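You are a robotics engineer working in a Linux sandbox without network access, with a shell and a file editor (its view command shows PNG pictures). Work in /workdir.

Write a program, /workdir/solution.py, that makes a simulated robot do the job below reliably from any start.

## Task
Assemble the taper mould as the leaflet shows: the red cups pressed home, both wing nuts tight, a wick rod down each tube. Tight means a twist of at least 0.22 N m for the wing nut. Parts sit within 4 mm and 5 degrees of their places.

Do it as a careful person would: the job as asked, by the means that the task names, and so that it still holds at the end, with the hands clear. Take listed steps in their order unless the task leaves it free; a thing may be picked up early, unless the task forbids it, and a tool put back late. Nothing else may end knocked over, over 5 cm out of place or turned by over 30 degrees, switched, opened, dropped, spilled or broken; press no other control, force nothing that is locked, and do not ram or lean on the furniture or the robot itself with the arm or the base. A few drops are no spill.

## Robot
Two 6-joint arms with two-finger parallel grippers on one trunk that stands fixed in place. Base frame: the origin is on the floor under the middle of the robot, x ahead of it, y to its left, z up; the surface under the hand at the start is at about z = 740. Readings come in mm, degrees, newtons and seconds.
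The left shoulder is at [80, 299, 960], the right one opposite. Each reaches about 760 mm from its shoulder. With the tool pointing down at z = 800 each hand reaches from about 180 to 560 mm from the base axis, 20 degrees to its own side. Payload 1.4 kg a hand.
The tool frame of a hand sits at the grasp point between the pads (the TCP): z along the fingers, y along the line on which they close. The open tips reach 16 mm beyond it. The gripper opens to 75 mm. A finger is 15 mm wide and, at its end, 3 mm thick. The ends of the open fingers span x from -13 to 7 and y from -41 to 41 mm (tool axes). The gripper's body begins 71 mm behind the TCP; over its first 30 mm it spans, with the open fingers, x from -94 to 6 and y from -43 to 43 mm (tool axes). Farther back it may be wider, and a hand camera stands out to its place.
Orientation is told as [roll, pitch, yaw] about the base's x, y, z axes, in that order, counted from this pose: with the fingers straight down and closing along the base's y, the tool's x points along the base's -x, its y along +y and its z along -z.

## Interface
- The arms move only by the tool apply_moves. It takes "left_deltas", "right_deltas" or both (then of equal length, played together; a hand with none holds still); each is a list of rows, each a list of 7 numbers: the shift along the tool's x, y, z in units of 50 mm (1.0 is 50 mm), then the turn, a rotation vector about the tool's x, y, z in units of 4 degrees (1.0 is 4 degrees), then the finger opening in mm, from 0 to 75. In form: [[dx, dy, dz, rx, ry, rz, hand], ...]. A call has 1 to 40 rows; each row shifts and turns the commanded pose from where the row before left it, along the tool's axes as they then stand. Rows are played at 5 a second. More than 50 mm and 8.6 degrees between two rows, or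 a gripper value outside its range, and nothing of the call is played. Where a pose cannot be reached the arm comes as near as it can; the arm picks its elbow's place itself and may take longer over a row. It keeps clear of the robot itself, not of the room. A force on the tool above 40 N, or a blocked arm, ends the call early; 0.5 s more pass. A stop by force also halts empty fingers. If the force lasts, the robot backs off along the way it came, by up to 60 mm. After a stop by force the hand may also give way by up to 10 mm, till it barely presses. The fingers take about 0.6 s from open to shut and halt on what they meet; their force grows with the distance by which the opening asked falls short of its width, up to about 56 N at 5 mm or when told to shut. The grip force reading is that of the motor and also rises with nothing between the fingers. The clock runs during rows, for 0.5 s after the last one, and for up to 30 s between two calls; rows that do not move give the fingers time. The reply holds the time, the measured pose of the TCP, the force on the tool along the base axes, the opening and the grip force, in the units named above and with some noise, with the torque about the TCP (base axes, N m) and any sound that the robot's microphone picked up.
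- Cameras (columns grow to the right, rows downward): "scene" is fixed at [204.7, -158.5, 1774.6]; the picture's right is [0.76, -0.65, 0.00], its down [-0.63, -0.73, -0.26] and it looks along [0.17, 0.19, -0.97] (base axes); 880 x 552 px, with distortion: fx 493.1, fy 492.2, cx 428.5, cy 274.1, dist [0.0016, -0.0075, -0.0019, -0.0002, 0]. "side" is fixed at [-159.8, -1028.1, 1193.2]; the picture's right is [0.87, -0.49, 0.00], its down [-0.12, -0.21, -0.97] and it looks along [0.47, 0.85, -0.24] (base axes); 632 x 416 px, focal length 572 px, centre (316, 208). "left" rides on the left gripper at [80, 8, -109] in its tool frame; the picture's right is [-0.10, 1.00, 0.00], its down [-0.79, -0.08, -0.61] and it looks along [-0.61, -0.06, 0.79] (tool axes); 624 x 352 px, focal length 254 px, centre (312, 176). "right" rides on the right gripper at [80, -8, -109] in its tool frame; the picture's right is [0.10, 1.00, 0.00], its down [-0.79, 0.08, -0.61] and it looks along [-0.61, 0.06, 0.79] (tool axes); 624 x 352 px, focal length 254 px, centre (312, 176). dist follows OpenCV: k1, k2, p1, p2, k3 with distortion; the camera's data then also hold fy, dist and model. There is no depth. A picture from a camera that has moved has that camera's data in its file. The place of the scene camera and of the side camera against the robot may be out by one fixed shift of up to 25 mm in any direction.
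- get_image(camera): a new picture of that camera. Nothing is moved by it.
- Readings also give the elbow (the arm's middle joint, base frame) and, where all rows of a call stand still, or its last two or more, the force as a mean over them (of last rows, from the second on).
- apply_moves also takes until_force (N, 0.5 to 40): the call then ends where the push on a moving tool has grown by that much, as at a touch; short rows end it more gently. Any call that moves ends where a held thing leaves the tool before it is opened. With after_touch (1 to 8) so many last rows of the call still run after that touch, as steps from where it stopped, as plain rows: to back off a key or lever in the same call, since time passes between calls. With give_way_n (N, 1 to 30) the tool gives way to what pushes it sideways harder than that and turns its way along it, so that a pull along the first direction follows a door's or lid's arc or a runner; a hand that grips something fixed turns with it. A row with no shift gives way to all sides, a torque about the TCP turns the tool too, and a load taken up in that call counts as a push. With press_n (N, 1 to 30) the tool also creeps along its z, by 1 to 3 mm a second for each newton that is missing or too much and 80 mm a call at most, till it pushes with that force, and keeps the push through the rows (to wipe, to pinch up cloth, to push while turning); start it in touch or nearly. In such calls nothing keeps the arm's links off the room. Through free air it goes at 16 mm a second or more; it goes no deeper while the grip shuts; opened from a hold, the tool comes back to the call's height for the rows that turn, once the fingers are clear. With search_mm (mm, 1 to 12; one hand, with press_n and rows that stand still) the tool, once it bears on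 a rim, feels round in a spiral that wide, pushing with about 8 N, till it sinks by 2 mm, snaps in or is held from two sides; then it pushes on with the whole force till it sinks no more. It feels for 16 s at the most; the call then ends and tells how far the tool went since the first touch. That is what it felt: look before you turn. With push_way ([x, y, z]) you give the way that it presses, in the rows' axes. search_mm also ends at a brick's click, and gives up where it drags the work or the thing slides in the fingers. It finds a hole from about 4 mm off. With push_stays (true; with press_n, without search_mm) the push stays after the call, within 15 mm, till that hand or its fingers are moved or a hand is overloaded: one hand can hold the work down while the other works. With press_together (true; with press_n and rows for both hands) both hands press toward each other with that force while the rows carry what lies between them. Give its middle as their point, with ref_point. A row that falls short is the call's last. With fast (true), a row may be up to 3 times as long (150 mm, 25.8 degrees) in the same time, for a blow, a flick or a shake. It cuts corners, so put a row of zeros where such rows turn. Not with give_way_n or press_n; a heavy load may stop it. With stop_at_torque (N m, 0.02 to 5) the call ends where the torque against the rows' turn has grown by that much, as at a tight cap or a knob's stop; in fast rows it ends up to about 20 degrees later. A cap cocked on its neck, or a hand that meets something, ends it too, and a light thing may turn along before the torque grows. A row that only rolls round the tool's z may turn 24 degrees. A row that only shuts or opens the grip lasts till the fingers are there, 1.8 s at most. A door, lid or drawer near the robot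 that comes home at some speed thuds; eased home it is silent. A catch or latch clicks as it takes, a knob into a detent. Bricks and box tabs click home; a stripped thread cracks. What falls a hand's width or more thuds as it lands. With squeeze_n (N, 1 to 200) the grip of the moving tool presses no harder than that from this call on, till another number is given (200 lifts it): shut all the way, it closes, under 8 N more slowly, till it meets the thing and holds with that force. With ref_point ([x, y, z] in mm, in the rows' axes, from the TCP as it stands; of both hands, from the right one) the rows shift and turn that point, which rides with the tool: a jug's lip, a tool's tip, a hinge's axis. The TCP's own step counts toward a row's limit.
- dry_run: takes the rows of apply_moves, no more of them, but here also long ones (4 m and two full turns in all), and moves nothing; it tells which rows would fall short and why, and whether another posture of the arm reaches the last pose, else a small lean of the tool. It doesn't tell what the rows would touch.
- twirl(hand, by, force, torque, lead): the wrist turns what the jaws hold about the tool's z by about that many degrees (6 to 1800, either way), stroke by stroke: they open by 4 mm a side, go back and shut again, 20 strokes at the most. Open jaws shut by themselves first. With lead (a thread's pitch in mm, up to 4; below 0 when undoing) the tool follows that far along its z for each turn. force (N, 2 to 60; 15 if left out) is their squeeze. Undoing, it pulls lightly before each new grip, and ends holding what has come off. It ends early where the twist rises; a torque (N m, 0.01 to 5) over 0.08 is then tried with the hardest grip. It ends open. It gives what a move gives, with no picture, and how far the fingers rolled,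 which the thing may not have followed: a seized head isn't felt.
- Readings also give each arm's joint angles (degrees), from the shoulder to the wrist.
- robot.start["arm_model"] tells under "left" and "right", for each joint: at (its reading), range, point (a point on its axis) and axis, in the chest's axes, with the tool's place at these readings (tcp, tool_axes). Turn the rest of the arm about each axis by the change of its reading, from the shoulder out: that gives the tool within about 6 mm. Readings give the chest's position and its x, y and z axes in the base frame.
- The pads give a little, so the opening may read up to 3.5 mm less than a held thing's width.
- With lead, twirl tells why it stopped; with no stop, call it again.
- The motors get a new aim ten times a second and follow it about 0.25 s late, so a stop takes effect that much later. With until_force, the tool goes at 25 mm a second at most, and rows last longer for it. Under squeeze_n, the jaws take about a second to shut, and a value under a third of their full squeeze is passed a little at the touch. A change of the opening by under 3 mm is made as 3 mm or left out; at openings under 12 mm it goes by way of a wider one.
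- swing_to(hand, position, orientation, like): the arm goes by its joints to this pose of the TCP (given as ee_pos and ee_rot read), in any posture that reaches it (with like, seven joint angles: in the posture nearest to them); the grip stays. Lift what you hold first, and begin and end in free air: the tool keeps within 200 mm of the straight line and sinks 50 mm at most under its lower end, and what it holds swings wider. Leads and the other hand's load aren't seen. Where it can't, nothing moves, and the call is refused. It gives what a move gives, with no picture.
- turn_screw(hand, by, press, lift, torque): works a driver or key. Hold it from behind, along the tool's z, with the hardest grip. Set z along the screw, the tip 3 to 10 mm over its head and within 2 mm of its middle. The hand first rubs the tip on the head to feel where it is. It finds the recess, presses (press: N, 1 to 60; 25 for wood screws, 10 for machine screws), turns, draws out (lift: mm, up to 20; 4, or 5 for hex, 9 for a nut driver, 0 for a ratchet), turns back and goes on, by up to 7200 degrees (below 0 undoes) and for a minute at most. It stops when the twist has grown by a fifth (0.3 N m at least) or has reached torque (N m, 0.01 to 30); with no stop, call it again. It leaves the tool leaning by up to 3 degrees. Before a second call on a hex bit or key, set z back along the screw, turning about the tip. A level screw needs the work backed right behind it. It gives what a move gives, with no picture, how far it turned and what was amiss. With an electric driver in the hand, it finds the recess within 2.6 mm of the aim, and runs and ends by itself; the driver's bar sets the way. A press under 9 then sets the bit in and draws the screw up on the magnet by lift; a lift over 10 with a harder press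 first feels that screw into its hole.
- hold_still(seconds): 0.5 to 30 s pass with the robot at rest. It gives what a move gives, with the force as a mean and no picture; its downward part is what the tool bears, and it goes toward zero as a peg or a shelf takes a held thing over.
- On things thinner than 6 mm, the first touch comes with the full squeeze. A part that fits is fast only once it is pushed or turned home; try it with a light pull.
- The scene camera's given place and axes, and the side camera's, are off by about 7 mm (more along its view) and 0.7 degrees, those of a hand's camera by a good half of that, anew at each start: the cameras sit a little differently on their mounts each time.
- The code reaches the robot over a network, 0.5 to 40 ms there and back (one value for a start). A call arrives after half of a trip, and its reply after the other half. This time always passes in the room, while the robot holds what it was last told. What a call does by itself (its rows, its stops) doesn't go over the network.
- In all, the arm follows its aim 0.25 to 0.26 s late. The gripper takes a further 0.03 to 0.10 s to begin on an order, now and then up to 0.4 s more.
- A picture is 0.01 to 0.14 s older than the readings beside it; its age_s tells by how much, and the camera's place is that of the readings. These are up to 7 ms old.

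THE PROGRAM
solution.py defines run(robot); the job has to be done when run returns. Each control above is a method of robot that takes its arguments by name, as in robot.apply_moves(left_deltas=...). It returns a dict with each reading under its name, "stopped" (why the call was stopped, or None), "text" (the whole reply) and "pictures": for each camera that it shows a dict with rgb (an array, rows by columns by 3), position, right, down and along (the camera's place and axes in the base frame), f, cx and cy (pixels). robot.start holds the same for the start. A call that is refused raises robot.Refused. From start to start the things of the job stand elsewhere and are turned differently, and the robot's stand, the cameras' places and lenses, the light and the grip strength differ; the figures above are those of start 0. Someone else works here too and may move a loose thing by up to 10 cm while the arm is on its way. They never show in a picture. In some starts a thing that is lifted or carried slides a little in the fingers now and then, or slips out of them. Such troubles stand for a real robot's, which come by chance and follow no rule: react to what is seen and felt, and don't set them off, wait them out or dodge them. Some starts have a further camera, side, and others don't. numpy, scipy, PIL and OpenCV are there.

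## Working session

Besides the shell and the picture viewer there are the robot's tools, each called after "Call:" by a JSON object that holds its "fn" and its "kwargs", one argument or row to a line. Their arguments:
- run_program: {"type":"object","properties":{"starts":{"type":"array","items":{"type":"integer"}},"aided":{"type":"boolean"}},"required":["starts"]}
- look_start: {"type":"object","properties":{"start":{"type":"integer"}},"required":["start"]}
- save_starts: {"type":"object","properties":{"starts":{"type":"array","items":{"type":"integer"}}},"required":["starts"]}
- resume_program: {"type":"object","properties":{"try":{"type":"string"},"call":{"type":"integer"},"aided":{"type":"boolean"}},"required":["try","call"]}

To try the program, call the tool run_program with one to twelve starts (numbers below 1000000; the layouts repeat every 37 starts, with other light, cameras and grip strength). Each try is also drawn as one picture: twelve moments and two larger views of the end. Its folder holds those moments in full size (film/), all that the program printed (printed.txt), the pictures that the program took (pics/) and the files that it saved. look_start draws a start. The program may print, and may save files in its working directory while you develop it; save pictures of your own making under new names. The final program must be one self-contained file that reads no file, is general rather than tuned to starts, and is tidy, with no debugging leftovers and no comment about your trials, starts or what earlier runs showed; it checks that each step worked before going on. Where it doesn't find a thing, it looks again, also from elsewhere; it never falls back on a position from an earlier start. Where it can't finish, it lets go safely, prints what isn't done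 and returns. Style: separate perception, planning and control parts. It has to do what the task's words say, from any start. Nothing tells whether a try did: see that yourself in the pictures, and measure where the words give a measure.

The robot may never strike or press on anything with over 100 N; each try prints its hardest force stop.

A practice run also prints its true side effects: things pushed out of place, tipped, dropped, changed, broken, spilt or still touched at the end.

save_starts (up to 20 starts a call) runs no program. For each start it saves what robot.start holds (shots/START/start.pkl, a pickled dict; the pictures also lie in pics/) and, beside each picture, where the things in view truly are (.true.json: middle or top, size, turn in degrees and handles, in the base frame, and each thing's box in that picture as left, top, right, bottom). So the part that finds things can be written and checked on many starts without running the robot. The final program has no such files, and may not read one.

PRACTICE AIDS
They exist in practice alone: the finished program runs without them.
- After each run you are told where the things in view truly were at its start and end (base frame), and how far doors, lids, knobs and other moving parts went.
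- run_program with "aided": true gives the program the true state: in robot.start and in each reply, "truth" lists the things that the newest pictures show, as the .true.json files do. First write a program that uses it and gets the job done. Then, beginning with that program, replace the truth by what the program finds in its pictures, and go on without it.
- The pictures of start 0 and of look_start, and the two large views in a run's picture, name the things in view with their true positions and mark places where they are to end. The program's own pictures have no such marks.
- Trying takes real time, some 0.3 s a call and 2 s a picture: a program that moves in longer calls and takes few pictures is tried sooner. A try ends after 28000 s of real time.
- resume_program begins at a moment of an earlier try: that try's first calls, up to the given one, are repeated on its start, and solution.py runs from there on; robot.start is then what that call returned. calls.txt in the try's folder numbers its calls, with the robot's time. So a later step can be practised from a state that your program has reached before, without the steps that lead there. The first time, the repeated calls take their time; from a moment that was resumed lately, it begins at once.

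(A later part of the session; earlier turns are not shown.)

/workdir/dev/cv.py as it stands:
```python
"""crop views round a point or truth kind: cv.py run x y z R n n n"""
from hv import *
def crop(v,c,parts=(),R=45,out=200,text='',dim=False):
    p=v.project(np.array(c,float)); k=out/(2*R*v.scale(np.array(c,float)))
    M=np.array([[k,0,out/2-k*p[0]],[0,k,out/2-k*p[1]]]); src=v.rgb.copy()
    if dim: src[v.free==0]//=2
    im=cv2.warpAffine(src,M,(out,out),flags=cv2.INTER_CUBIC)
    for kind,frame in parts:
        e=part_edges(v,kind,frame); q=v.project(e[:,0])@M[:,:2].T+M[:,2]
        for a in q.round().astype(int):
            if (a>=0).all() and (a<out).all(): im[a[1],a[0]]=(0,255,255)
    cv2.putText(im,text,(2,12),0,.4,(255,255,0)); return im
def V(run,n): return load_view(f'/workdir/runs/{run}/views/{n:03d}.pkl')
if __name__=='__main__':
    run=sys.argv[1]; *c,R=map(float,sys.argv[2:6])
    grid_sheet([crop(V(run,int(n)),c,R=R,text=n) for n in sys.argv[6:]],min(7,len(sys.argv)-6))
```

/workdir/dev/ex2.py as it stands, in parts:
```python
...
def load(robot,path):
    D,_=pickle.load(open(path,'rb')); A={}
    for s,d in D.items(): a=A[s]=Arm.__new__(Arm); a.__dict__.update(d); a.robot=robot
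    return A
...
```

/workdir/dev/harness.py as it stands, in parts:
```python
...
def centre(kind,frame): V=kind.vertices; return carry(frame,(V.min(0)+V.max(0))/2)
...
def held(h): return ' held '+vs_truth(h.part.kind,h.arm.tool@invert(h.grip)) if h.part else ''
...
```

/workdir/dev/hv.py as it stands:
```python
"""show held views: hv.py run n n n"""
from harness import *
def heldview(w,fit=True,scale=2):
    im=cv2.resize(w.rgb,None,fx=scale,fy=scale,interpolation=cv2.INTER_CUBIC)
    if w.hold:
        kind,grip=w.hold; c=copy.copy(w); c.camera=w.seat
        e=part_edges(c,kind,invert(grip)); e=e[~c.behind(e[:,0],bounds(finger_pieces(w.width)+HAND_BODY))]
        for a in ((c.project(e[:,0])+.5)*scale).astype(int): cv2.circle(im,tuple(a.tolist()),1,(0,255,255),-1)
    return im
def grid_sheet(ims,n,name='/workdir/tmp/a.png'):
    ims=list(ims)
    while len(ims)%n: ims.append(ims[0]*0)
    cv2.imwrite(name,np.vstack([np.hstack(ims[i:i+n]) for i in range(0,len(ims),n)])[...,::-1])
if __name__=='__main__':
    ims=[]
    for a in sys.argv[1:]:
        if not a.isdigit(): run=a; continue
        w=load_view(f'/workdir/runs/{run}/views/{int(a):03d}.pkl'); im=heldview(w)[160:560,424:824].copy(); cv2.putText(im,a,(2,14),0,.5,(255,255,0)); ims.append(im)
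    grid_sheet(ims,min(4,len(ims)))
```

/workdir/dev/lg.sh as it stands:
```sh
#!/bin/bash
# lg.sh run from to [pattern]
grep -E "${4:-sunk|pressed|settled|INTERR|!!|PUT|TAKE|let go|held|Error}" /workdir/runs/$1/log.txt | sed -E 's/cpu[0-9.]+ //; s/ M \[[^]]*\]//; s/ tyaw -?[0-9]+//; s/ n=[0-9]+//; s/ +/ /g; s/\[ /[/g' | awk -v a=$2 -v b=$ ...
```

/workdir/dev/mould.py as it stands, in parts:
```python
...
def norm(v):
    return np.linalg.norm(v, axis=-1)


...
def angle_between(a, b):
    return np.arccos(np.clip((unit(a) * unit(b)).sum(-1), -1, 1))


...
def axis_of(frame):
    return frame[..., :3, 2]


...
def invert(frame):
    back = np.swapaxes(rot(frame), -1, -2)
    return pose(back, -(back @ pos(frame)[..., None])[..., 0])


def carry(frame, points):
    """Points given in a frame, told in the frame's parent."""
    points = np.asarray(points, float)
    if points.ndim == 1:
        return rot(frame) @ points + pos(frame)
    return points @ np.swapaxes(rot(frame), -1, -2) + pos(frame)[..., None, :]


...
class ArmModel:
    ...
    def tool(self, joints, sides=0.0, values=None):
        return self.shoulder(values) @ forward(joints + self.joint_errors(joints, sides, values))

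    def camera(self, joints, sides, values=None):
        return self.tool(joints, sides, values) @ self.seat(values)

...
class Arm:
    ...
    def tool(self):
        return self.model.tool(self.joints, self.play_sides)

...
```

View /workdir/tmp/a.png

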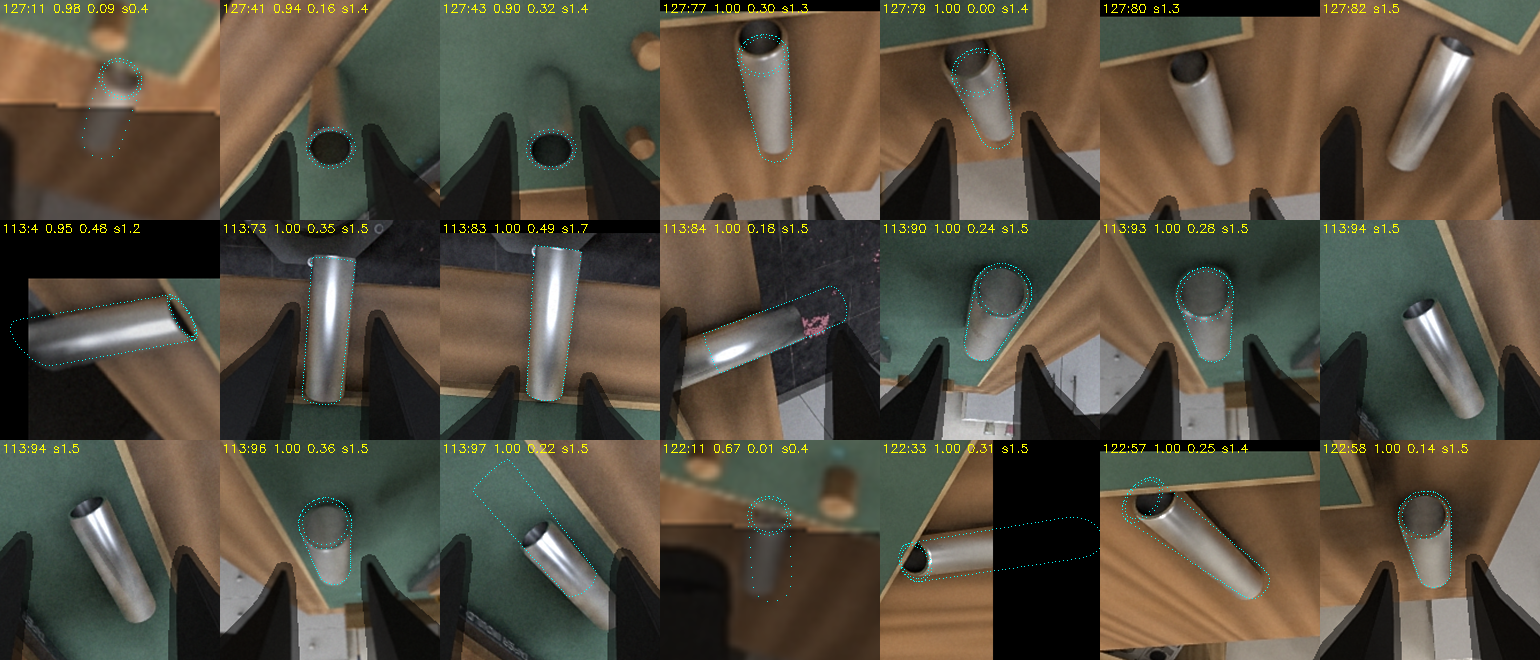

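```bash
cd /workdir; cat dev/src/d_edges.py; cat dev/src/o_nuts.py
```

```text
# ======================================================================================================
# Perception: pictures and edges
# ======================================================================================================
# An edge list is an array (n, 3, 3): for each sample its point, its direction (the inside lies to the left
# as seen from the camera), and the weights of log R, G, B whose sum rises from the inside to the outside.


def screened(points, eyes, screens):
    """Whether boxes, given by their bounds, stand between the points and the eyes."""
    way = eyes - points
    way = np.where(abs(way) < 1e-9, 1e-9, way)
    shares = (screens - points[..., None, None, :]) / way[:, None, None]
    enter, leave = shares.min(2).max(2), shares.max(2).min(2)
    return ((leave > enter) & (enter * norm(way)[:, None] > 3) & (enter < 1)).any(1)


class View:
    """A picture with its camera, and a mask of the pixels that nothing of the robot hides."""

    def __init__(self, picture, frame=np.eye(4)):
        self.rgb = picture["rgb"]
        self.focal = np.array([picture["f"], picture.get("fy", picture["f"])])
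        self.centre = np.array([picture["cx"], picture["cy"]]) - 0.5
        self.distortion = picture.get("dist")
        u, _, vt = np.linalg.svd(np.stack([picture["right"], picture["down"], picture["along"]], 1))
        self.camera = frame @ pose(u @ vt, picture["position"])
        self.size = np.array(self.rgb.shape[1::-1])
        self.free = np.ones(self.rgb.shape[:2], np.uint8)
        self.mat_colour, self.likenesses = None, {}

    def depth(self, points):
        return (points - pos(self.camera)) @ axis_of(self.camera)

    def scale(self, points):
        """Pixels for each mm at these points."""
        return self.focal[0] / np.maximum(self.depth(points), 1)

    def _lens_shift(self, flat):
        if self.distortion is None:
            return 0
        k1, k2, p1, p2, k3 = self.distortion
        a, b = flat[..., 0], flat[..., 1]
        r2 = np.minimum(a * a + b * b, 2)
        slant = np.stack([2 * p1 * a * b + p2 * (r2 + 2 * a * a), p1 * (r2 + 2 * b * b) + 2 * p2 * a * b], -1)
        return flat * (r2 * (k1 + r2 * (k2 + r2 * k3)))[..., None] + slant

    def lens_shift_at(self, pixel):
        return self._lens_shift((pixel - self.centre) / self.focal) * self.focal

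    def project(self, points):
        local = (points - pos(self.camera)) @ rot(self.camera)
        flat = local[..., :2] / np.maximum(local[..., 2:], 1)
        return (flat + self._lens_shift(flat)) * self.focal + self.centre

    def ray(self, pixels):
        flat = (pixels - self.centre) / self.focal
        flat = flat - self._lens_shift(flat)
        return np.concatenate([flat, np.ones_like(flat[..., :1])], -1) @ rot(self.camera).T

    def at_height(self, pixels, height):
        ray = self.ray(pixels)
        return pos(self.camera) + ray * (height - pos(self.camera)[2]) / np.minimum(ray[..., 2:], -1e-3)

    def sample(self, image, pixels):
        column, row = np.moveaxis(np.clip(pixels + 0.5, 0, self.size - 1).astype(int), -1, 0)
        return image[row, column]

    def shows_pixels(self, pixels):
        return ((pixels > 2) & (pixels < self.size - 3)).all(-1) & (self.sample(self.free, pixels) > 0)

    def shows(self, points):
        return (self.depth(points) > 20) & self.shows_pixels(self.project(points))

    def behind(self, points, screens):
        return screened(points, pos(self.camera), screens)

    def paint(self, image, pieces, value, margin=0):
        """Fills the outlines of convex pieces into an image."""
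        for piece in pieces:
            depths = self.depth(piece) - 8
            if depths.min() < 0 < depths.max():
                front, back = grid(np.flatnonzero(depths > 0), np.flatnonzero(depths <= 0))
                share = depths[front] / (depths[front] - depths[back])
                piece = np.r_[piece[depths > 0], piece[front] + share[:, None] * (piece[back] - piece[front])]
            if depths.max() > 0:
                outline = cv2.convexHull((np.clip(self.project(piece), -3e4, 3e4) * 8).astype(np.int32))
                cv2.fillConvexPoly(image, outline, value, shift=3)
                if margin:
                    cv2.polylines(image, [outline], True, value, 2 * margin, shift=3)
        return image

    def hide(self, pieces, margin=3):
        self.paint(self.free, pieces, 0, margin)

    def cue(self, contrast, blur=0.0):
        """How much each pixel looks like the inside of an edge with this contrast."""
        image = np.log(self.rgb + np.float32(12)) @ -np.float32(contrast)
        return cv2.GaussianBlur(image, (0, 0), blur) if blur else image


def path_edges(points, contrast, spacing, trim=0.0):
    """Samples along a polyline, but for a stretch at each corner."""
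    edges = [np.zeros((0, 3, 3))]
    for a, b in zip(points[:-1], points[1:]):
        length, way = norm(b - a) - 2 * trim, unit(b - a)
        count = max(1, int(length / spacing))
        places = a + (trim + (np.arange(count) + 0.5) / count * length)[:, None] * way
        edges.append(np.stack(np.broadcast_arrays(places, way, contrast), 1))
    return np.concatenate(edges)


def circle_edges(centre, radius, contrast, count=24):
    angles = np.arange(count) * 2 * np.pi / count
    return np.stack(np.broadcast_arrays(centre + radius * heading(angles), heading(angles + np.pi / 2), contrast), 1)


def moved_edges(frame, edges):
    return np.stack([carry(frame, edges[:, 0]), edges[:, 1] @ rot(frame).T, edges[:, 2]], 1)


def silhouette_edges(view, pieces, contrast, spacing=2.5):
    """Samples along the outline that a set of convex pieces has in a view."""
    outlines, edges = [], []
    for piece in pieces:
        pixels = view.project(piece).astype(np.float32)
        order = cv2.convexHull(pixels, clockwise=True, returnPoints=False)[:, 0]
        ring, flat = piece[np.r_[order, order[0]]], pixels[np.r_[order, order[0]]]
        run = np.r_[0, np.cumsum(norm(np.diff(flat, axis=0)))]
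        stations = np.linspace(0, run[-1], int(np.clip(run[-1] / spacing, 8, 120)), endpoint=False)
        side = np.minimum(np.searchsorted(run, stations, "right") - 1, len(order) - 1)
        share = ((stations - run[side]) / (run[side + 1] - run[side] + 1e-9))[:, None]
        way = ring[side + 1] - ring[side]
        edges.append(np.stack(np.broadcast_arrays(ring[side] + share * way, unit(way), contrast), 1))
        outlines.append(flat)
    for i, own in enumerate(edges):
        pixels = view.project(own[:, 0])
        for flat in outlines[:i] + outlines[i + 1:]:
            way = unit(np.diff(flat, axis=0))
            offset = pixels[:, None] - flat[:-1]
            outside = (offset[..., 1] * way[:, 0] - offset[..., 0] * way[:, 1]).max(1) > 0.7
            own, pixels = own[outside], pixels[outside]
        edges[i] = own
    return np.concatenate(edges)


def search_edges(view, edges, reach):
    """Looks for each edge within some pixels; gives the pixels found, the normals, and the steps' heights."""
    pixels = view.project(edges[:, 0])
    along = unit(view.project(edges[:, 0] + 0.1 * edges[:, 1]) - pixels)
    normals = np.stack([-along[:, 1], along[:, 0]], 1)
    offsets = np.arange(-reach - 3, reach + 3.01, 0.5)
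    lines = pixels[:, None] + offsets[:, None] * normals[:, None]
    strips = [cv2.remap(view.rgb, (lines + k * along[:, None]).astype(np.float32), None, cv2.INTER_LINEAR,
                        borderMode=cv2.BORDER_REPLICATE) for k in (-1, 0, 1)]
    profile = np.mean(strips, 0, dtype=np.float32)
    cue = np.einsum("nsc,nc->ns", np.log(profile + 12), edges[:, 2])
    steps = cue[:, 9:-3] - cue[:, 3:-9]
    best = np.argmax(np.minimum(steps, 1.2) * (1 - 0.5 * (offsets[6:-6] / reach) ** 2), 1)
    rows, near = np.arange(len(edges)), np.arange(-4, 5)
    light = profile[rows[:, None], best[:, None] + 6 + near] ** 2.2
    inside, outside = light[:, 0], light[:, -1]
    own_share = (outside * inside).sum(1) / ((inside * inside).sum(1) + 1e-6)
    by_colour = abs(edges[:, 2].sum(1)) < 1e-6
    change = outside - inside * np.where(by_colour, own_share, 1)[:, None]
    slope = np.einsum("nkc,nc->nk", light[:, 2:] - light[:, :-2], change)
    slope = np.maximum(slope - 0.4 * slope.max(1, keepdims=True), 0) + 1e-9
    found = pixels + (offsets[best + 6] + 0.5 * (slope @ near[1:-1]) / slope.sum(1))[:, None] * normals
    return found, normals, steps[rows, best] * view.shows_pixels(found)


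@dataclass
class Fit:
    """A pose found from edges: how well they fix it, and how many of those in sight were found there."""

    frame: np.ndarray
    information: np.ndarray
    found: int = 0
    sought: int = 0
    surprise: float = 0.0

    @property
    def share(self):
        return self.found / max(self.sought, 1)


def fit_pose(views, outline, start, doubt, reaches, guess=None):
    """Moves a frame till the edges that outline(view, frame) gives lie on those in the pictures.

    The frame is believed to be near start, with the covariance doubt.
    """
    fit, prior = Fit(start if guess is None else guess, np.zeros((6, 6))), np.linalg.inv(doubt)
    for reach in reaches:
        matches, fit.sought = [], 0
        for view in views:
            edges = outline(view, fit.frame)
            edges = edges[view.shows(edges[:, 0])]
            fit.sought += len(edges)
            if len(edges):
                pixels, normals, steps = search_edges(view, edges, reach)
                seen = steps > 0.15
                matches.append((view, carry(invert(fit.frame), edges[seen, 0]), pixels[seen], normals[seen]))
        if not matches:
            fit.found = 0
            break
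        tolerance = max(0.6, reach / 4)
        for _ in range(3):
            errors, slopes = map(np.concatenate, zip(*(edge_equations(fit.frame, *match) for match in matches)))
            weighted = slopes.T / (1 + (errors / tolerance) ** 2) ** 2 / tolerance ** 2
            fit.information, fit.found = weighted @ slopes, int((abs(errors) < 1).sum())
            pull = weighted @ errors + prior @ difference(start, fit.frame)
            fit.frame = nudged(fit.frame, np.linalg.solve(fit.information + prior, pull))
    step = difference(fit.frame, start)
    fit.surprise = step @ prior @ step
    return fit


def edge_equations(frame, view, local_points, pixels, normals):
    points = carry(frame, local_points)
    seen = (points - pos(view.camera)) @ rot(view.camera)
    depth, across = np.maximum(seen[:, 2:], 1), normals * view.focal
    slopes = np.c_[across / depth, -(across * seen[:, :2]).sum(1, keepdims=True) / depth ** 2] @ rot(view.camera).T
    return ((pixels - view.project(points)) * normals).sum(1), np.c_[slopes, np.cross(points - pos(frame), slopes)]


def fit_camera(views, outline, start, doubt, reaches, guess=None):
    """Finds the camera's pose from the edges of fixed things, which outline(view) gives."""
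    for view in views:
        view.camera = start
    guess = None if guess is None else start @ invert(guess) @ start
    edges = {view: outline(view) for view in views}
    fit = fit_pose(views, lambda view, frame: moved_edges(frame @ invert(start), edges[view]), start, doubt, reaches,
                   guess)
    fit.frame = start @ invert(fit.frame) @ start
    return fit


def spread(shift, angle, frame=np.eye(4)):
    """A pose's covariance from its deviations in mm and degrees along a frame's axes."""
    axes = np.kron(np.eye(2), rot(frame))
    return axes @ np.diag(np.r_[np.ones(3) * shift, np.ones(3) * angle * DEG] ** 2) @ axes.T
# ======================================================================================================
# Control: tightening a wing nut
# ======================================================================================================

SEATING_TORQUE, FINAL_TORQUE = 0.15, 0.48  # N m; the final one is as read, with the wrist's own friction
MOST_STROKES = 22


class NutTurner:
    """Runs a nut down its stud in half turns, and tightens it."""

    def __init__(self, hand, nut, plan):
        self.hand, self.arm, self.nut, self.plan = hand, hand.arm, nut, plan

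    @property
    def roll(self):
        return self.plan.roll(self.arm.tool)

    def joints(self, rolls, lift):
        return self.arm.model.solve(self.plan.tools(pos(self.nut.frame) + lift * EZ, rolls))[0]

    def sweep(self, roll, lift, **options):
        rolls = np.linspace(self.roll, roll, int(abs(roll - self.roll) / (5 * DEG)) + 2)[1:]
        return self.arm.follow(self.joints(rolls, lift), 34, **options)

    def note_turn(self, angle):
        x, y, height = pos(self.nut.frame)
        height = max(height + THREAD_PITCH * angle / (2 * np.pi), THREAD_END)
        self.nut.frame = pose(about(EZ, angle) @ rot(self.nut.frame), (x, y, height))

    def wrench(self):
        """Turns on in small steps with the hardest grip. Tells whether the nut became tight."""
        check(self.arm.rest(opening=0, squeeze_n=200))
        for roll in np.arange(self.roll, -SWEEP - 12 * DEG, -4 * DEG)[1:]:
            check(self.arm.play([self.joints(roll, -1.0) + self.arm.bias] * 3))
            if self.arm.moment[2] > FINAL_TORQUE:
                return True
        return False

    def stroke(self, squeeze):
        """Grips the nut, turns it as far as the wrist goes and lets go. Tells whether it is tight."""
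        arm = self.arm
        check(arm.rest(opening=0, squeeze_n=squeeze))
        if arm.width < 10:
            arm.rest(opening=WING_ROOM)
            raise Interrupted("the fingers missed the nut on its stud")
        start, by_wings = self.roll, arm.width > 30
        tight = bool(self.sweep(-SWEEP + 5 * DEG, -1.5, stop_at_torque=SEATING_TORQUE)) and not by_wings and self.wrench()
        self.note_turn(self.roll - start + (arm.width > 30) * np.pi / 2)
        check(arm.rest(opening=WING_ROOM))
        return tight

    def run(self):
        arm, nut, plan = self.arm, self.nut, self.plan
        tool = plan.tools(pos(nut.frame), plan.first_roll(nut))
        self.hand.hover(tool, 25.0, WING_ROOM)
        self.hand.observe()
        arm.settle(shifted(tool, 16 * EZ), FINGERTIPS, tolerance=1.0, tries=2)
        arm.sink(shifted(tool, -1 * EZ), FINGERTIPS, step=3.0)
        for count in range(MOST_STROKES):
            if self.stroke(12 if count < 2 else 25):
                break
            check(self.sweep(plan.first_roll(nut), 0.5))
        else:
            raise Interrupted("the nut doesn't get tight")
        self.hand.rise(30)
        nut.tight, nut.frame[2, 3] = True, THREAD_END
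        self.hand.workspace.confirm(nut, self.hand.observe())
```

```bash
cd /workdir; W=150 dev/lg.sh 022_start122 330 640 "INTERR|!!|PUT|TAKE|let go|TURN|confirm|SEARCH|LOSE" | head -60
```

```text
 334 656 let go nut [-120. 32.3 760.6] tilt 114 err [-0. -0.7 0.6] ttilt 119 tcp [-119.8 37.1 768.7] sl 0 F [0. -0.6 1.2] w 47.9 g 0
 335 657 TAKE right nut [-120. 32.2 759.9] tilt 119 err [-0. -0.8 -0.1] ttilt 119 cost 23.5 slant 0 open 54
 346 673 PUT None cost 23.4 [-120. 27.5 763.1] slant 5
 351 681 let go nut [-119.2 32.1 759.4] tilt 119 err [-0.2 -0.9 -0.6] ttilt 119 tcp [-119.1 37. 769.1] sl 5 F [0.2 -0.1 -0.2] w 47.9 g 0
 352 682 TAKE right nut [-119.2 32.2 759.9] tilt 119 err [-0.2 -0.8 -0.1] ttilt 119 cost 23.5 slant 0 open 54
 362 696 PUT None cost 23.8 [-120. 27.5 764. ] slant 4
 367 704 let go nut [-118.6 32.4 760.4] tilt 119 err [0.4 -0.6 0.4] ttilt 119 tcp [-118.7 36.5 769.3] sl 4 F [-0.2 -1.2 0.4] w 47.9 g 0
 368 705 TAKE right nut [-118.6 32.4 759.9] tilt 119 err [0.4 -0.6 -0.1] ttilt 119 cost 23.5 slant 0 open 54
 379 721 PUT None cost 23.4 [-120. 27.5 763.2] slant 5
 384 729 let go nut [-119.6 31.6 759.3] tilt 119 err [0.4 -1.4 -0.7] ttilt 119 tcp [-119.1 36.9 769.1] sl 4 F [1.1 1. 0.7] w 47.9 g 0
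 385 730 TAKE right nut [-119.7 31.6 759.9] tilt 119 err [0.3 -1.4 -0.1] ttilt 119 cost 23.5 slant 0 open 54
 395 744 PUT None cost 23.6 [-120. 27.5 763.7] slant 5
 400 752 let go nut [-119.9 31.1 760. ] tilt 119 err [0.1 0.1 -0. ] ttilt 119 tcp [-117. 33.7 769.5] sl 4 F [-0.1 1. 1.9] w 47.9 g 0
 401 753 TAKE right nut [-119.9 31.1 759.9] tilt 119 err [0.1 0.1 -0.1] ttilt 119 cost 23.5 slant 0 open 54
 411 767 PUT None cost 24.1 [-120. 27.5 764.6] slant 3
 416 774 let go nut [-119. 32. 760.7] tilt 119 err [0. -1. 0.7] ttilt 119 tcp [-116.2 36.2 769.2] sl 3 F [0. 0.2 0.8] w 47.9 g 0
 417 776 TAKE right nut [-119. 32. 759.9] tilt 119 err [0. -1. -0.1] ttilt 119 cost 23.5 slant 0 open 54
 427 789 PUT None cost 23.6 [-120. 27.5 763.6] slant 4
 432 797 let go nut [-119.3 32.1 759.7] tilt 119 err [0.7 -0.9 -0.3] ttilt 119 tcp [-119.7 37.5 769. ] sl 4 F [-0.9 0. -0.1] w 47.9 g 0
 433 798 TAKE right nut [-119.3 32.1 759.9] tilt 119 err [0.7 -0.9 -0.1] ttilt 119 cost 23.5 slant 0 open 54
 443 812 PUT None cost 23.6 [-120. 27.5 763.6] slant 3
 448 819 let go nut [-119.4 32. 759.6] tilt 119 err [-0.4 -2. -0.4] ttilt 119 tcp [-116.4 36.9 769.3] sl 4 F [0.2 0. 0.3] w 47.9 g 0
 449 821 TAKE right nut [-119.4 32. 759.9] tilt 119 err [-0.4 -2. -0.1] ttilt 119 cost 23.5 slant 0 open 54
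 458 832 PUT None cost 24.0 [-120. 27.5 764.4] slant 4
 463 840 let go nut [-118.8 32.4 760.8] tilt 119 err [0.2 -1.6 0.8] ttilt 119 tcp [-115.8 36.1 769.5] sl 4 F [-0.7 -0.9 0.3] w 47.9 g 0
 464 841 TAKE right nut [-118.8 32.4 759.9] tilt 119 err [0.2 -1.6 -0.1] ttilt 119 cost 23.5 slant 0 open 54
 473 854 PUT None cost 23.3 [-120. 27.5 762.7] slant 1
 478 861 let go nut [-119.1 32.3 759.5] tilt 119 err [-0.1 -0.7 -0.5] ttilt 119 tcp [-119.2 35. 768.8] sl 1 F [-0.1 0.6 1. ] w 47.9 g 0
 479 862 TAKE right nut [-119.1 32.4 759.9] tilt 119 err [-0.1 -0.6 -0.1] ttilt 119 cost 23.5 slant 0 open 54
 488 874 PUT None cost 23.4 [-120. 27.5 763.2] slant 3
 493 882 let go nut [-120. 31.8 759.4] tilt 119 err [0. 0.8 -0.6] ttilt 119 tcp [-120.1 36. 769. ] sl 3 F [0. 0.3 0. ] w 47.9 g 0
 494 883 TAKE right nut [-120. 31.8 759.9] tilt 119 err [-0. 0.8 -0.1] ttilt 119 cost 23.5 slant 0 open 54
 505 899 PUT None cost 23.3 [-120. 27.5 762.4] slant 1
 510 906 let go nut [-118.5 32.5 759.3] tilt 119 err [-0.5 -0.5 -0.7] ttilt 119 tcp [-118.8 38.2 769.5] sl 1 F [-0.8 -0.7 -0.2] w 47.9 g 0
 511 908 TAKE right nut [-118.6 32.5 759.9] tilt 119 err [-0.6 -0.5 -0.1] ttilt 119 cost 23.5 slant 4 open 54
 521 922 PUT None cost 23.4 [-120. 27.5 763. ] slant 8
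 526 929 let go nut [-120.1 31.4 759.3] tilt 119 err [0.9 -1.6 -0.7] ttilt 119 tcp [-120.1 35.3 769.5] sl 8 F [-0.8 1. -0.5] w 47.9 g 0
 527 930 TAKE right nut [-120.2 31.4 759.9] tilt 119 err [0.8 -1.6 -0.1] ttilt 119 cost 23.5 slant 0 open 54
 537 944 PUT None cost 23.5 [-120. 27.5 763.2] slant 5
 542 952 let go nut [-119.8 32.7 759.8] tilt 119 err [0.2 -1.3 -0.2] ttilt 119 tcp [-120. 38. 769.4] sl 4 F [0.6 0.9 -0.4] w 47.9 g 0
 543 954 TAKE right nut [-119.8 32.7 759.9] tilt 119 err [0.2 -1.3 -0.1] ttilt 119 cost 23.5 slant 0 open 54
 554 969 PUT None cost 23.3 [-120. 27.5 762.6] slant 4
 559 977 let go nut [-119.9 33. 759. ] tilt 119 err [0.1 0. -1. ] ttilt 119 tcp [-119.5 38.1 768.9] sl 4 F [-1.3 -1. 0.5] w 47.9 g 0
 560 979 TAKE right nut [-119.9 33. 759.9] tilt 119 err [0.1 0. -0.1] ttilt 119 cost 23.5 slant 4 open 54
 569 990 PUT None cost 23.4 [-120. 27.5 763. ] slant 8
 574 998 let go nut [-120.4 31. 759.5] tilt 119 err [-0.4 -1. -0.5] ttilt 119 tcp [-120.3 35.8 769.5] sl 8 F [0.1 1. 0.5] w 47.9 g 0
 575 999 TAKE right nut [-120.4 31. 759.9] tilt 119 err [-0.4 -1. -0.1] ttilt 119 cost 23.5 slant 4 open 54
 584 1011 PUT None cost 23.3 [-120. 27.5 762.4] slant 4
 589 1018 let go nut [-120.3 32.6 758.6] tilt 119 err [-0.3 0.6 -1.4] ttilt 119 tcp [-119.3 36.1 769.1] sl 4 F [0.7 1.2 1.3] w 47.9 g 0
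 590 1020 TAKE right nut [-120.3 32.6 759.9] tilt 119 err [-0.3 0.6 -0.1] ttilt 119 cost 23.5 slant 4 open 54
 599 1032 PUT None cost 23.3 [-120. 27.5 762.4] slant 3
 604 1039 let go nut [-119.4 31.3 758.3] tilt 119 err [0.6 0.3 -1.7] ttilt 119 tcp [-119.3 35.4 769.3] sl 3 F [0.2 -0.3 0.3] w 47.9 g 0
 605 1041 TAKE right nut [-119.4 31.3 759.9] tilt 119 err [0.6 0.3 -0.1] ttilt 119 cost 23.5 slant 4 open 54
 616 1056 PUT None cost 23.4 [-120. 27.5 763.1] slant 7
 621 1064 let go nut [-120.5 32. 759.4] tilt 119 err [0.5 -1. -0.6] ttilt 119 tcp [-120. 37.6 769.3] sl 7 F [0.7 0.7 0.3] w 47.9 g 0
 622 1066 TAKE right nut [-120.5 32. 759.9] tilt 119 err [0.5 -1. -0.1] ttilt 119 cost 23.5 slant 0 open 54
 633 1081 PUT None cost 23.4 [-120. 27.5 763.2] slant 4
 638 1089 let go nut [-120.1 32.1 759.7] tilt 119 err [-0.1 -0.9 -0.3] ttilt 119 tcp [-120.2 37.7 769.3] sl 4 F [1.1 0.4 0.1] w 47.9 g 0
```

```bash
cd /workdir; W=190 dev/lg.sh 022_start146 491 528 "INTERR|!!|PUT|TAKE|let go|TURN|confirm|SEARCH|LOSE|sunk|stirred|held|took"; echo; grep -h confirm runs/022_*/log.txt | grep -E "nut|rod|plate" | sed -E 's/ +/ /g; s/\[ /[/g; s/confirm //; s/ tilt 0//' | cut -c1-150
```

```text
 494 1031 TAKE left nut [-122.2 12.1 762.9] tilt 1 err [0.8 0.1 -0.1] ttilt 0 cost 1.7 slant 1 open 54
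 501 1047 sunk [2.2 -2. 1.3] tcp [-118.7 11.3 773.3] sl 0 F [-0.4 0.5 -0.3] w 53.9 g 0
 503 1049 look113 l 57/80 s10 m[-1. 0.2 0. ] hf 62/74 s4 d[1.4 -0.3 -0.7 1. 1.5 -0.6] held nut [-120.3 9.9 763. ] tilt 0 err [0.7 -1.1 -1. ] ttilt 3
 504 1050 took tcp [-115.7 12.9 799.8] sl 0 F [-0.1 -0.1 -0.4] w 36.8 g 22
 504 1050 PUT 1 cost 0.2 [0. 132. 866.] slant 0
 506 1058 look114 l 165/168 s2 m[-0.1 -0.2 0.4] hf 68/74 s8 d[1.6 -0.4 -1. 1.9 0.1 -1.2] held nut [-0.5 132.8 889.1] tilt 1 err [1.5 0.8 -1.9] ttilt 3
 511 1066 look115 l 169/170 s4 m[-0.2 -0.7 -0. ] hf 71/74 s8 d[1.5 -0.4 -0.9 2. -0.1 -1.1] held nut [-1.6 133. 885.9] tilt 1 err [1.4 2. -1.1] ttilt 4
 516 1075 look116 l 167/170 s9 m[-0.5 -0.4 -0.5] hf 69/74 s8 d[1.7 -0.4 -1. 1.9 -0. -1.2] held nut [-0.2 131.7 889.6] tilt 1 err [1.8 1.7 -0.4] ttilt 4
 517 1079 sunk [1.5 1.4 4.6] tcp [-1. 132.9 884.1] sl 1 F [-1.2 1. -1.1] w 36.8 g 22
 518 1080 !! heard: thud
 518 1080 let go nut [1.5 133.5 873.7] tilt 1 tcp [-0.9 132.9 884. ] sl 1 F [-0.5 0.4 -0.1] w 47.6 g 0
 520 1082 confirm wing nut yaw -35 ev 1.00 -0.03 fit 0/55 d[0. 0. 0. 0. 0. 0.] nut [0. 132. 871.] tilt 0
 520 1082 TURN left lean 0 cost 0.6
 525 1092 sunk [1.1 -0.1 1.6] tcp [-1. 133.4 881.4] sl 15 F [-0.9 -0.2 -0.4] w 51.6 g 0
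 527 1097 INTERR Trying again: the fingers missed the nut on its stud.

 394 803 guide plate yaw -90 ev 0.41 0.35 fit 90/126 d[0.7 0.3 -0.4 -0. 0. 0. ] plate [0. 0. 849.] err [0. 0. 0.] ttilt 0 tyaw -90
 452 916 wing nut yaw -106 ev 1.00 0.80 fit 59/64 d[-0.2 -0. -0.1 -0.2 1.4 -0.8] nut [0. 132. 871.] err [0. 0. 0.] ttilt 0 tyaw 74
 517 1149 wing nut yaw -131 ev 0.99 0.63 fit 52/54 d[-0.5 -0.3 0.3 -0.1 2.2 4.7] nut [0. 132. 863.3] err [0. 0. 0.3] ttilt 0 tyaw 49
 596 1314 wing nut yaw -58 ev 1.00 0.75 fit 65/68 d[0.1 0.4 -0.9 0.1 3. -2.2] nut [0. -132. 871.] err [0. 0. 0.] ttilt 0 tyaw 120
 664 1566 wing nut yaw -84 ev 1.00 0.39 fit 41/49 d[0.1 -1.3 -0.8 -1.6 -1.9 4.2] nut [0. -132. 863.3] err [0. 0. 0.3] ttilt 0 tyaw 100
 318 621 guide plate yaw 90 ev 0.42 0.58 fit 97/142 d[0.3 -0.6 -0.3 -0.1 0.3 -0.1] plate [0. 0. 849.] err [0. 0. 0.] ttilt 0 tyaw -90
 301 544 guide plate yaw -90 ev 0.31 0.30 fit 83/128 d[0.4 0.9 -1. 0.1 0.3 -0.1] plate [0. 0. 849.] err [0. 1. 0.] ttilt 0 tyaw -90
 361 649 wing nut yaw -60 ev 1.00 0.67 fit 57/62 d[0.2 -0.7 -0.4 -1.2 1.4 0.4] nut [0. -132. 871.] err [0. 0. 0.] ttilt 0 tyaw 121
 425 872 wing nut yaw -84 ev 0.99 0.51 fit 39/46 d[0.3 -0.4 -0.2 -2.8 -0. 0.5] nut [0. -132. 863.3] err [0. 0. 0.3] ttilt 0 tyaw 98
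 490 995 wing nut yaw -105 ev 1.00 0.75 fit 55/58 d[-0.3 -0.2 0.2 0.8 2.3 0.5] nut [0. 132. 871.] err [0. 0. 0.] ttilt 0 tyaw -105
 558 1234 wing nut yaw -125 ev 0.98 0.66 fit 47/48 d[-0.6 -0.2 0.4 -0.4 1.5 3.8] nut [0. 132. 863.3] err [0. 0. 0.3] ttilt 0 tyaw -125
 592 1290 wick rod yaw -24 ev 1.00 0.54 fit 10/51 d[-0.1 0.3 0.3 -0.9 0.3 -0.2] rod [0. 78. 827.7] err [-1. 2. -0.3] ttilt 0 tyaw 0
 623 1359 wick rod yaw -11 ev 1.00 0.66 fit 29/44 d[0.3 0.7 0.5 1.3 -1.3 5.2] rod [0. 26. 827.7] err [-1. 0. -0.3] ttilt 0 tyaw 172
 651 1412 wick rod yaw -6 ev 0.98 0.89 fit 22/36 d[0.3 0.4 0.3 -0.4 -0.1 1.9] rod [0. -26. 827.7] err [0. 0. -0.3] ttilt 0 tyaw 178
 679 1465 wick rod yaw -8 ev 1.00 0.68 fit 18/39 d[0.3 1.7 0.1 0.5 -0.6 4.1] rod [0. -78. 827.7] err [0. -1. -0.3] ttilt 0 tyaw -180
 306 575 guide plate yaw 90 ev 0.39 0.62 fit 87/123 d[0.7 -1.2 -0.3 -0.1 -0.1 0. ] plate [0. 0. 849.] err [0. 0. 0.] ttilt 0 tyaw -90
 385 707 wing nut yaw -70 ev 1.00 0.84 fit 63/73 d[0.3 0.1 -1. 0.9 1.3 -3.4] nut [0. -132. 871.] err [0. 0. 0.] ttilt 0 tyaw 107
 449 936 wing nut yaw -95 ev 0.98 0.52 fit 47/51 d[-0. -0.4 0. 0.1 0.6 -1.3] nut [0. -132. 863.3] err [0. 0. 0.3] ttilt 0 tyaw 85
 520 1082 wing nut yaw -35 ev 1.00 -0.03 fit 0/55 d[0. 0. 0. 0. 0. 0.] nut [0. 132. 871.]
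```

```bash
cd /workdir; W=190 dev/lg.sh 022_start112 657 752 "INTERR|!!|PUT|TAKE|let go|SEARCH|LOSE|sunk|stirred|held|took|FAILED" | sed -E 's/look[0-9]+ (.) [^h]*hf/\1 hf/'
```

```text
 665 1572 TAKE left rod [-93.3 -322.1 809.6] tilt 4 err [1.7 -3.1 -0.4] ttilt 1 cost 4.5 slant 56 open 29
 672 1583 LOOK FAILED
 676 1592 sunk [-1.7 -1.3 1.9] tcp [-100.7 -314.7 863.7] sl 57 F [2.3 -2. 0.3] w 29.3 g 0
 681 1597 LOOK FAILED
 682 1599 took tcp [-98.6 -311.6 906.4] sl 55 F [1. -0.3 -1.2] w 5.5 g 24
 682 1599 PUT None cost 10.9 [0. 26. 874.] slant 54
 684 1603 l hf 25/34 s1 d[-0.4 -0.2 -0.7 0. 0.9 -0.1] held rod [-3.5 26.5 919.7] tilt 1 err [0.5 0.5 -1.3] ttilt 2
 686 1609 sunk [1.6 -0.6 1.6] tcp [-6.2 25.4 880.7] sl 54 F [-1.2 -0.6 1.1] w 5.3 g 23
 687 1610 let go rod [2.2 25.2 826.9] tilt 1 err [2.2 -0.8 -1.1] ttilt 0 tcp [-6. 25.5 881. ] sl 55 F [-0.6 0.3 1.3] w 15.4 g 0
 689 1617 TAKE right rod [-26.4 -321.3 808.3] tilt 1 err [-2.4 -1.3 -1.7] ttilt 1 cost 12.0 slant 37 open 29
 697 1633 sunk [0. -0.6 1.5] tcp [-26.6 -328.1 863.9] sl 37 F [0. -0.4 0.1] w 29.4 g 0
 699 1636 r hf 10/29 s0 d[-0.4 0.1 -0.3 0.1 0.1 -0.3] held rod [-25.7 -322. 807.5] tilt 1 err [-1.7 -2. -2.5] ttilt 1
 700 1638 took tcp [-26.3 -328. 913.4] sl 37 F [0.6 -0.4 0. ] w 5.5 g 24
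 700 1638 PUT None cost 10.5 [0. -26. 874.] slant 37
 702 1644 r hf 9/29 s0 d[-0.3 0. -0.1 -0. 0. -0.5] held rod [-1. -24.7 924.5] tilt 1 err [-3. -1.7 -1.5] ttilt 0
 704 1649 sunk [-0.7 0.4 3.2] tcp [-6.6 -25.6 884.5] sl 37 F [0.2 0.1 0.1] w 5.5 g 24
 705 1650 let go rod [-0.5 -25.4 828.4] tilt 0 err [-0.5 -0.4 0.4] ttilt 0 tcp [-6.6 -25.6 884.5] sl 37 F [1. 0.4 0.8] w 15.6 g 0
 706 1652 TAKE right rod [44.2 -318.8 809.2] tilt 1 err [0.2 1.2 -0.8] ttilt 1 cost 12.0 slant 37 open 29
 711 1657 LOOK FAILED
 716 1661 LOOK FAILED
 720 1670 sunk [1. -0.1 3.6] tcp [42.9 -313.2 867.6] sl 37 F [1.2 1.2 1.3] w 29.4 g 0
 725 1675 LOOK FAILED
 726 1677 took tcp [42.4 -312.3 917.6] sl 37 F [-0.2 -0.3 -0.4] w 5.3 g 24
 726 1677 PUT None cost 10.5 [0. -26. 874.] slant 37
 728 1681 r hf 11/29 s1 d[-0.5 -0. -0.3 0.2 0.1 -0.6] held rod [-0. -24.3 940.5] tilt 1 err [-4. -1.3 -1.5] ttilt 1
 730 1688 sunk [4. 4.4 15.8] tcp [-1.8 -21.6 898. ] sl 39 F [1.8 -0.5 4.3] w 5.5 g 19
 731 1689 let go rod [5.1 -19.1 841.2] tilt 3 err [0.1 1.9 6.2] ttilt 2 tcp [-3.7 -17. 897.2] sl 38 F [1.5 0.6 3.7] w 15.6 g 0
 732 1691 TAKE right rod [116.2 -320.1 809.1] tilt 1 err [1.2 0.9 -0.9] ttilt 1 cost 13.0 slant 46 open 36
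 734 1695 LOSE rod [96.5 41.8 755.7] tilt 90
 740 1706 sunk [-1.6 0.1 3.9] tcp [111.2 -327.3 867. ] sl 46 F [-0.8 -0.7 0.3] w 35.5 g 0
 742 1710 r hf 19/30 s0 d[-0.1 0.3 -0.1 -0.2 0. 0.1] held rod [115.9 -320.6 809.2] tilt 1 err [0.9 0.4 -0.8] ttilt 1
 743 1712 took tcp [113.1 -326.6 928.8] sl 46 F [-3. 0.9 -1.4] w 5.3 g 23
 743 1712 PUT None cost 10.5 [0. 26. 874.] slant 45
 745 1717 r hf 20/33 s1 d[-0.2 0.2 -0.3 0.6 -0. -0. ] held rod [0.6 25.4 940.7] tilt 1 err [0.6 -0.6 -1.3] ttilt 2
 747 1727 sunk [32.7 5.3 58.6] tcp [25.2 31.3 942.1] sl 55 F [2. -1.6 12. ] w 5.7 g 21
 748 1728 let go rod [42.6 36.8 886.2] tilt 12 tcp [-7.7 28.8 878.1] sl 44 F [-0.6 0.5 1.4] w 15.8 g 0
 752 1740 INTERR Trying again: no way to take a wick rod.
```

```bash
cd /workdir/dev; cat > t33.py <<'EOF'
"""in-hand belief and fit against truth"""
from cv import *
import glob
rows={}
for d in sorted(glob.glob('/workdir/runs/022_*')):
    for f in sorted(glob.glob(d+'/views/*.pkl')):
        w=pickle.load(open(f,'rb'))
        if not w.hold: continue
        kind,grip=w.hold; tool=w.camera@invert(w.seat)
        c=centre(kind,tool@invert(grip)); T=[t for t in w.truth if t[0] is kind and norm(t[1]-c)<25]
        if not T: continue
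        t=min(T,key=lambda t:norm(t[1]-c)); tl=carry(invert(tool),t[1])
        e0=centre(kind,invert(grip))-tl; e1=centre(kind,w.held.frame)-tl
        rows.setdefault(kind.name,[]).append((d[-3:],int(f[-7:-4]),e0,e1,w.held.found,w.held.sought,t[3],angle_between(axis_of(tool@invert(grip)),EZ)/DEG,angle_between(axis_of(tool@w.held.frame),EZ)/DEG))
for k,R in rows.items():
    e0=np.array([r[2] for r in R]); e1=np.array([r[3] for r in R])
    print(k,len(R),'belief mean',e0.mean(0),'sd',e0.std(0),'| fit mean',e1.mean(0),'sd',e1.std(0),'share',np.percentile([r[4]/max(r[5],1) for r in R],[10,50,90])*10)
    last=None
    for r in R:
        if max(norm(r[2]),norm(r[3]))>2.6 and (last is None or r[0]!=last[0] or r[1]>last[1]+3):
            print('    ',r[0],r[1],r[2],r[3],f'{r[4]}/{r[5]} tilt true {r[6]} bel {r[7]:.0f} fit {r[8]:.0f}'); last=r
EOF
python3 t33.py
```

```text
cup 185 belief mean [-0.7  0.1  0.1] sd [0.6 0.4 1.1] | fit mean [-1.   0.2  1.2] sd [0.8 0.6 1.1] share [3.1 5.9 7.6]
     111 22 [-0.1  0.3  0.6] [-1.9 -0.7  2.2] 41/104 tilt true 0 bel 0 fit 3
     111 43 [-1.5 -0.3 -2.3] [-0.1 -0.1 -0.3] 70/90 tilt true 1 bel 0 fit 1
     111 47 [-1.7  0.1 -2.8] [-0.4  0.2 -0.7] 72/90 tilt true 0 bel 0 fit 1
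     111 52 [-2.  -0.1 -2.2] [-1.1  0.1 -0.8] 38/90 tilt true 1 bel 0 fit 0
     111 56 [-1.6  0.6 -2.1] [-1.1  0.8 -1.3] 35/90 tilt true 1 bel 0 fit 1
     111 62 [-1.6  0.5 -2.4] [-0.4  0.6 -0.3] 67/90 tilt true 1 bel 0 fit 2
     112 16 [-0.7 -0.3  0.2] [-2.3 -0.6  2.6] 47/102 tilt true 0 bel 0 fit 3
     112 30 [-0.4 -0.5  1. ] [-2.2 -0.7  2. ] 69/112 tilt true 7 bel 0 fit 3
     112 41 [-1.  -0.2  0.8] [-2.1 -0.1  2.8] 39/112 tilt true 0 bel 0 fit 1
     113 19 [-0.8 -0.1 -0.1] [-2.1 -0.9  1.4] 29/106 tilt true 0 bel 0 fit 3
     113 32 [0.1 0.6 0.3] [-1.6  1.3  2.2] 49/101 tilt true 0 bel 0 fit 3
     113 41 [0.4 0.4 0.5] [-1.5  0.3  2.3] 49/112 tilt true 0 bel 0 fit 1
     117 22 [-1.2  0.2  1.3] [-2.8  0.5  3.7] 49/113 tilt true 0 bel 0 fit 1
     117 26 [-0.5 -0.1  0.8] [-1.5  0.   2.3] 84/114 tilt true 1 bel 1 fit 2
     117 30 [-0.5 -0.2  0.8] [-1.8  0.1  2.3] 83/113 tilt true 0 bel 0 fit 1
     117 36 [-0.5 -0.7  1.1] [-1.3 -0.3  2.5] 74/114 tilt true 1 bel 0 fit 2
     117 42 [-1.1 -0.2  1.7] [-1.7  0.1  2.9] 86/114 tilt true 0 bel 0 fit 1
     117 55 [-1.1 -0.3  1. ] [-1.7  0.   2. ] 80/114 tilt true 0 bel 0 fit 1
     117 59 [-1.3 -0.   1.7] [-1.5  0.2  2.4] 78/115 tilt true 0 bel 0 fit 1
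     122 30 [-0.8  0.3  0.4] [-1.6 -0.5  2.1] 48/104 tilt true 1 bel 1 fit 3
     122 39 [-1.   0.3  0.5] [-2.6  0.7  2.9] 34/110 tilt true 0 bel 0 fit 2
     127 16 [-0.2 -0.3  0.5] [-1.9  0.7  2. ] 42/101 tilt true 0 bel 0 fit 3
     127 22 [-1.1  0.3  0. ] [-2.4  0.5  2. ] 49/103 tilt true 0 bel 0 fit 3
     127 30 [-0.7  0.2  0.5] [-2.1  0.8  2.1] 34/97 tilt true 0 bel 0 fit 2
     127 35 [0.1 0.6 0.3] [-1.1  1.6  2.1] 39/104 tilt true 0 bel 0 fit 1
     132 16 [-1.2  2.3  0.2] [-2.   3.2  1.5] 41/97 tilt true 0 bel 0 fit 2
     132 23 [-0.8  0.3  0.2] [-2.2  0.8  2.4] 31/98 tilt true 0 bel 0 fit 3
     132 30 [-1.8  1.3  1.1] [-1.9  1.6  2.3] 30/101 tilt true 0 bel 0 fit 1
     132 38 [-2.2  0.1 -1.5] [-1.3  0.  -0.5] 27/89 tilt true 23 bel 26 fit 28
     146 17 [-1.1  0.9 -0.2] [-1.9  1.2  1.7] 35/106 tilt true 0 bel 0 fit 3
     146 29 [-0.2  0.   0.6] [-2.5 -0.6  3.2] 54/104 tilt true 0 bel 0 fit 3
     146 37 [ 0.7 -0.2  0.2] [-1.  -0.5  2.7] 40/104 tilt true 90 bel 90 fit 89
tube 92 belief mean [-0.   0.1  0.2] sd [0.6 0.5 0.9] | fit mean [-0.5  0.   1.2] sd [0.7 0.5 0.9] share [4.1 7.3 9.7]
     112 48 [-1.4 -1.1  0.6] [-1.4 -1.2  2.1] 56/64 tilt true 0 bel 0 fit 1
     112 63 [-1.1 -1.1  0.9] [-2.  -1.1  2. ] 59/64 tilt true 1 bel 1 fit 2
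     112 69 [-1.7 -0.9  1.5] [-1.9 -1.   2.4] 61/62 tilt true 2 bel 2 fit 3
     113 48 [ 0.4  0.  -2.8] [ 0.9 -0.3 -0.9] 34/64 tilt true 1 bel 0 fit 0
     127 72 [-0.4  0.9  0.9] [-1.2  0.9  2.3] 50/61 tilt true 1 bel 0 fit 2
     132 68 [ 0.1 -0.7  1.9] [-0.8 -0.7  2.6] 62/64 tilt true 1 bel 1 fit 2
     146 63 [-0.5  0.4  1.3] [-1.1  0.3  2.4] 59/63 tilt true 1 bel 0 fit 1
guide plate 18 belief mean [0.7 0.1 0.4] sd [0.7 0.4 0.4] | fit mean [1.  0.1 0.2] sd [0.6 0.4 0.4] share [4.9 5.5 6.4]
     146 77 [ 1.6 -0.6  0.6] [ 2.5 -0.6  0. ] 61/128 tilt true 1 bel 1 fit 0
wing nut 81 belief mean [ 0.1 -0.   0.6] sd [0.8 0.6 0.7] | fit mean [-0.1  0.1  0.5] sd [0.6 0.4 0.7] share [7.4 8.6 9.6]
     112 90 [1.4 2.4 1.7] [1.4 1.6 0.6] 56/77 tilt true 117 bel 119 fit 121
     112 110 [-0.3 -3.  -1.4] [-1.1 -1.  -0.7] 60/72 tilt true 29 bel 26 fit 29
wick rod 21 belief mean [ 0.6 -0.   0.3] sd [1.5 0.6 0.9] | fit mean [1.  0.  0.2] sd [1.2 0.6 0.8] share [3.8 6.9 7.7]
     112 126 [3.5 0.8 0.5] [3.2 0.7 0.2] 10/29 tilt true 1 bel 1 fit 1
     132 137 [ 0.8 -0.1 -2. ] [ 2.5 -0.2 -0.9] 24/31 tilt true 2 bel 0 fit 1
```

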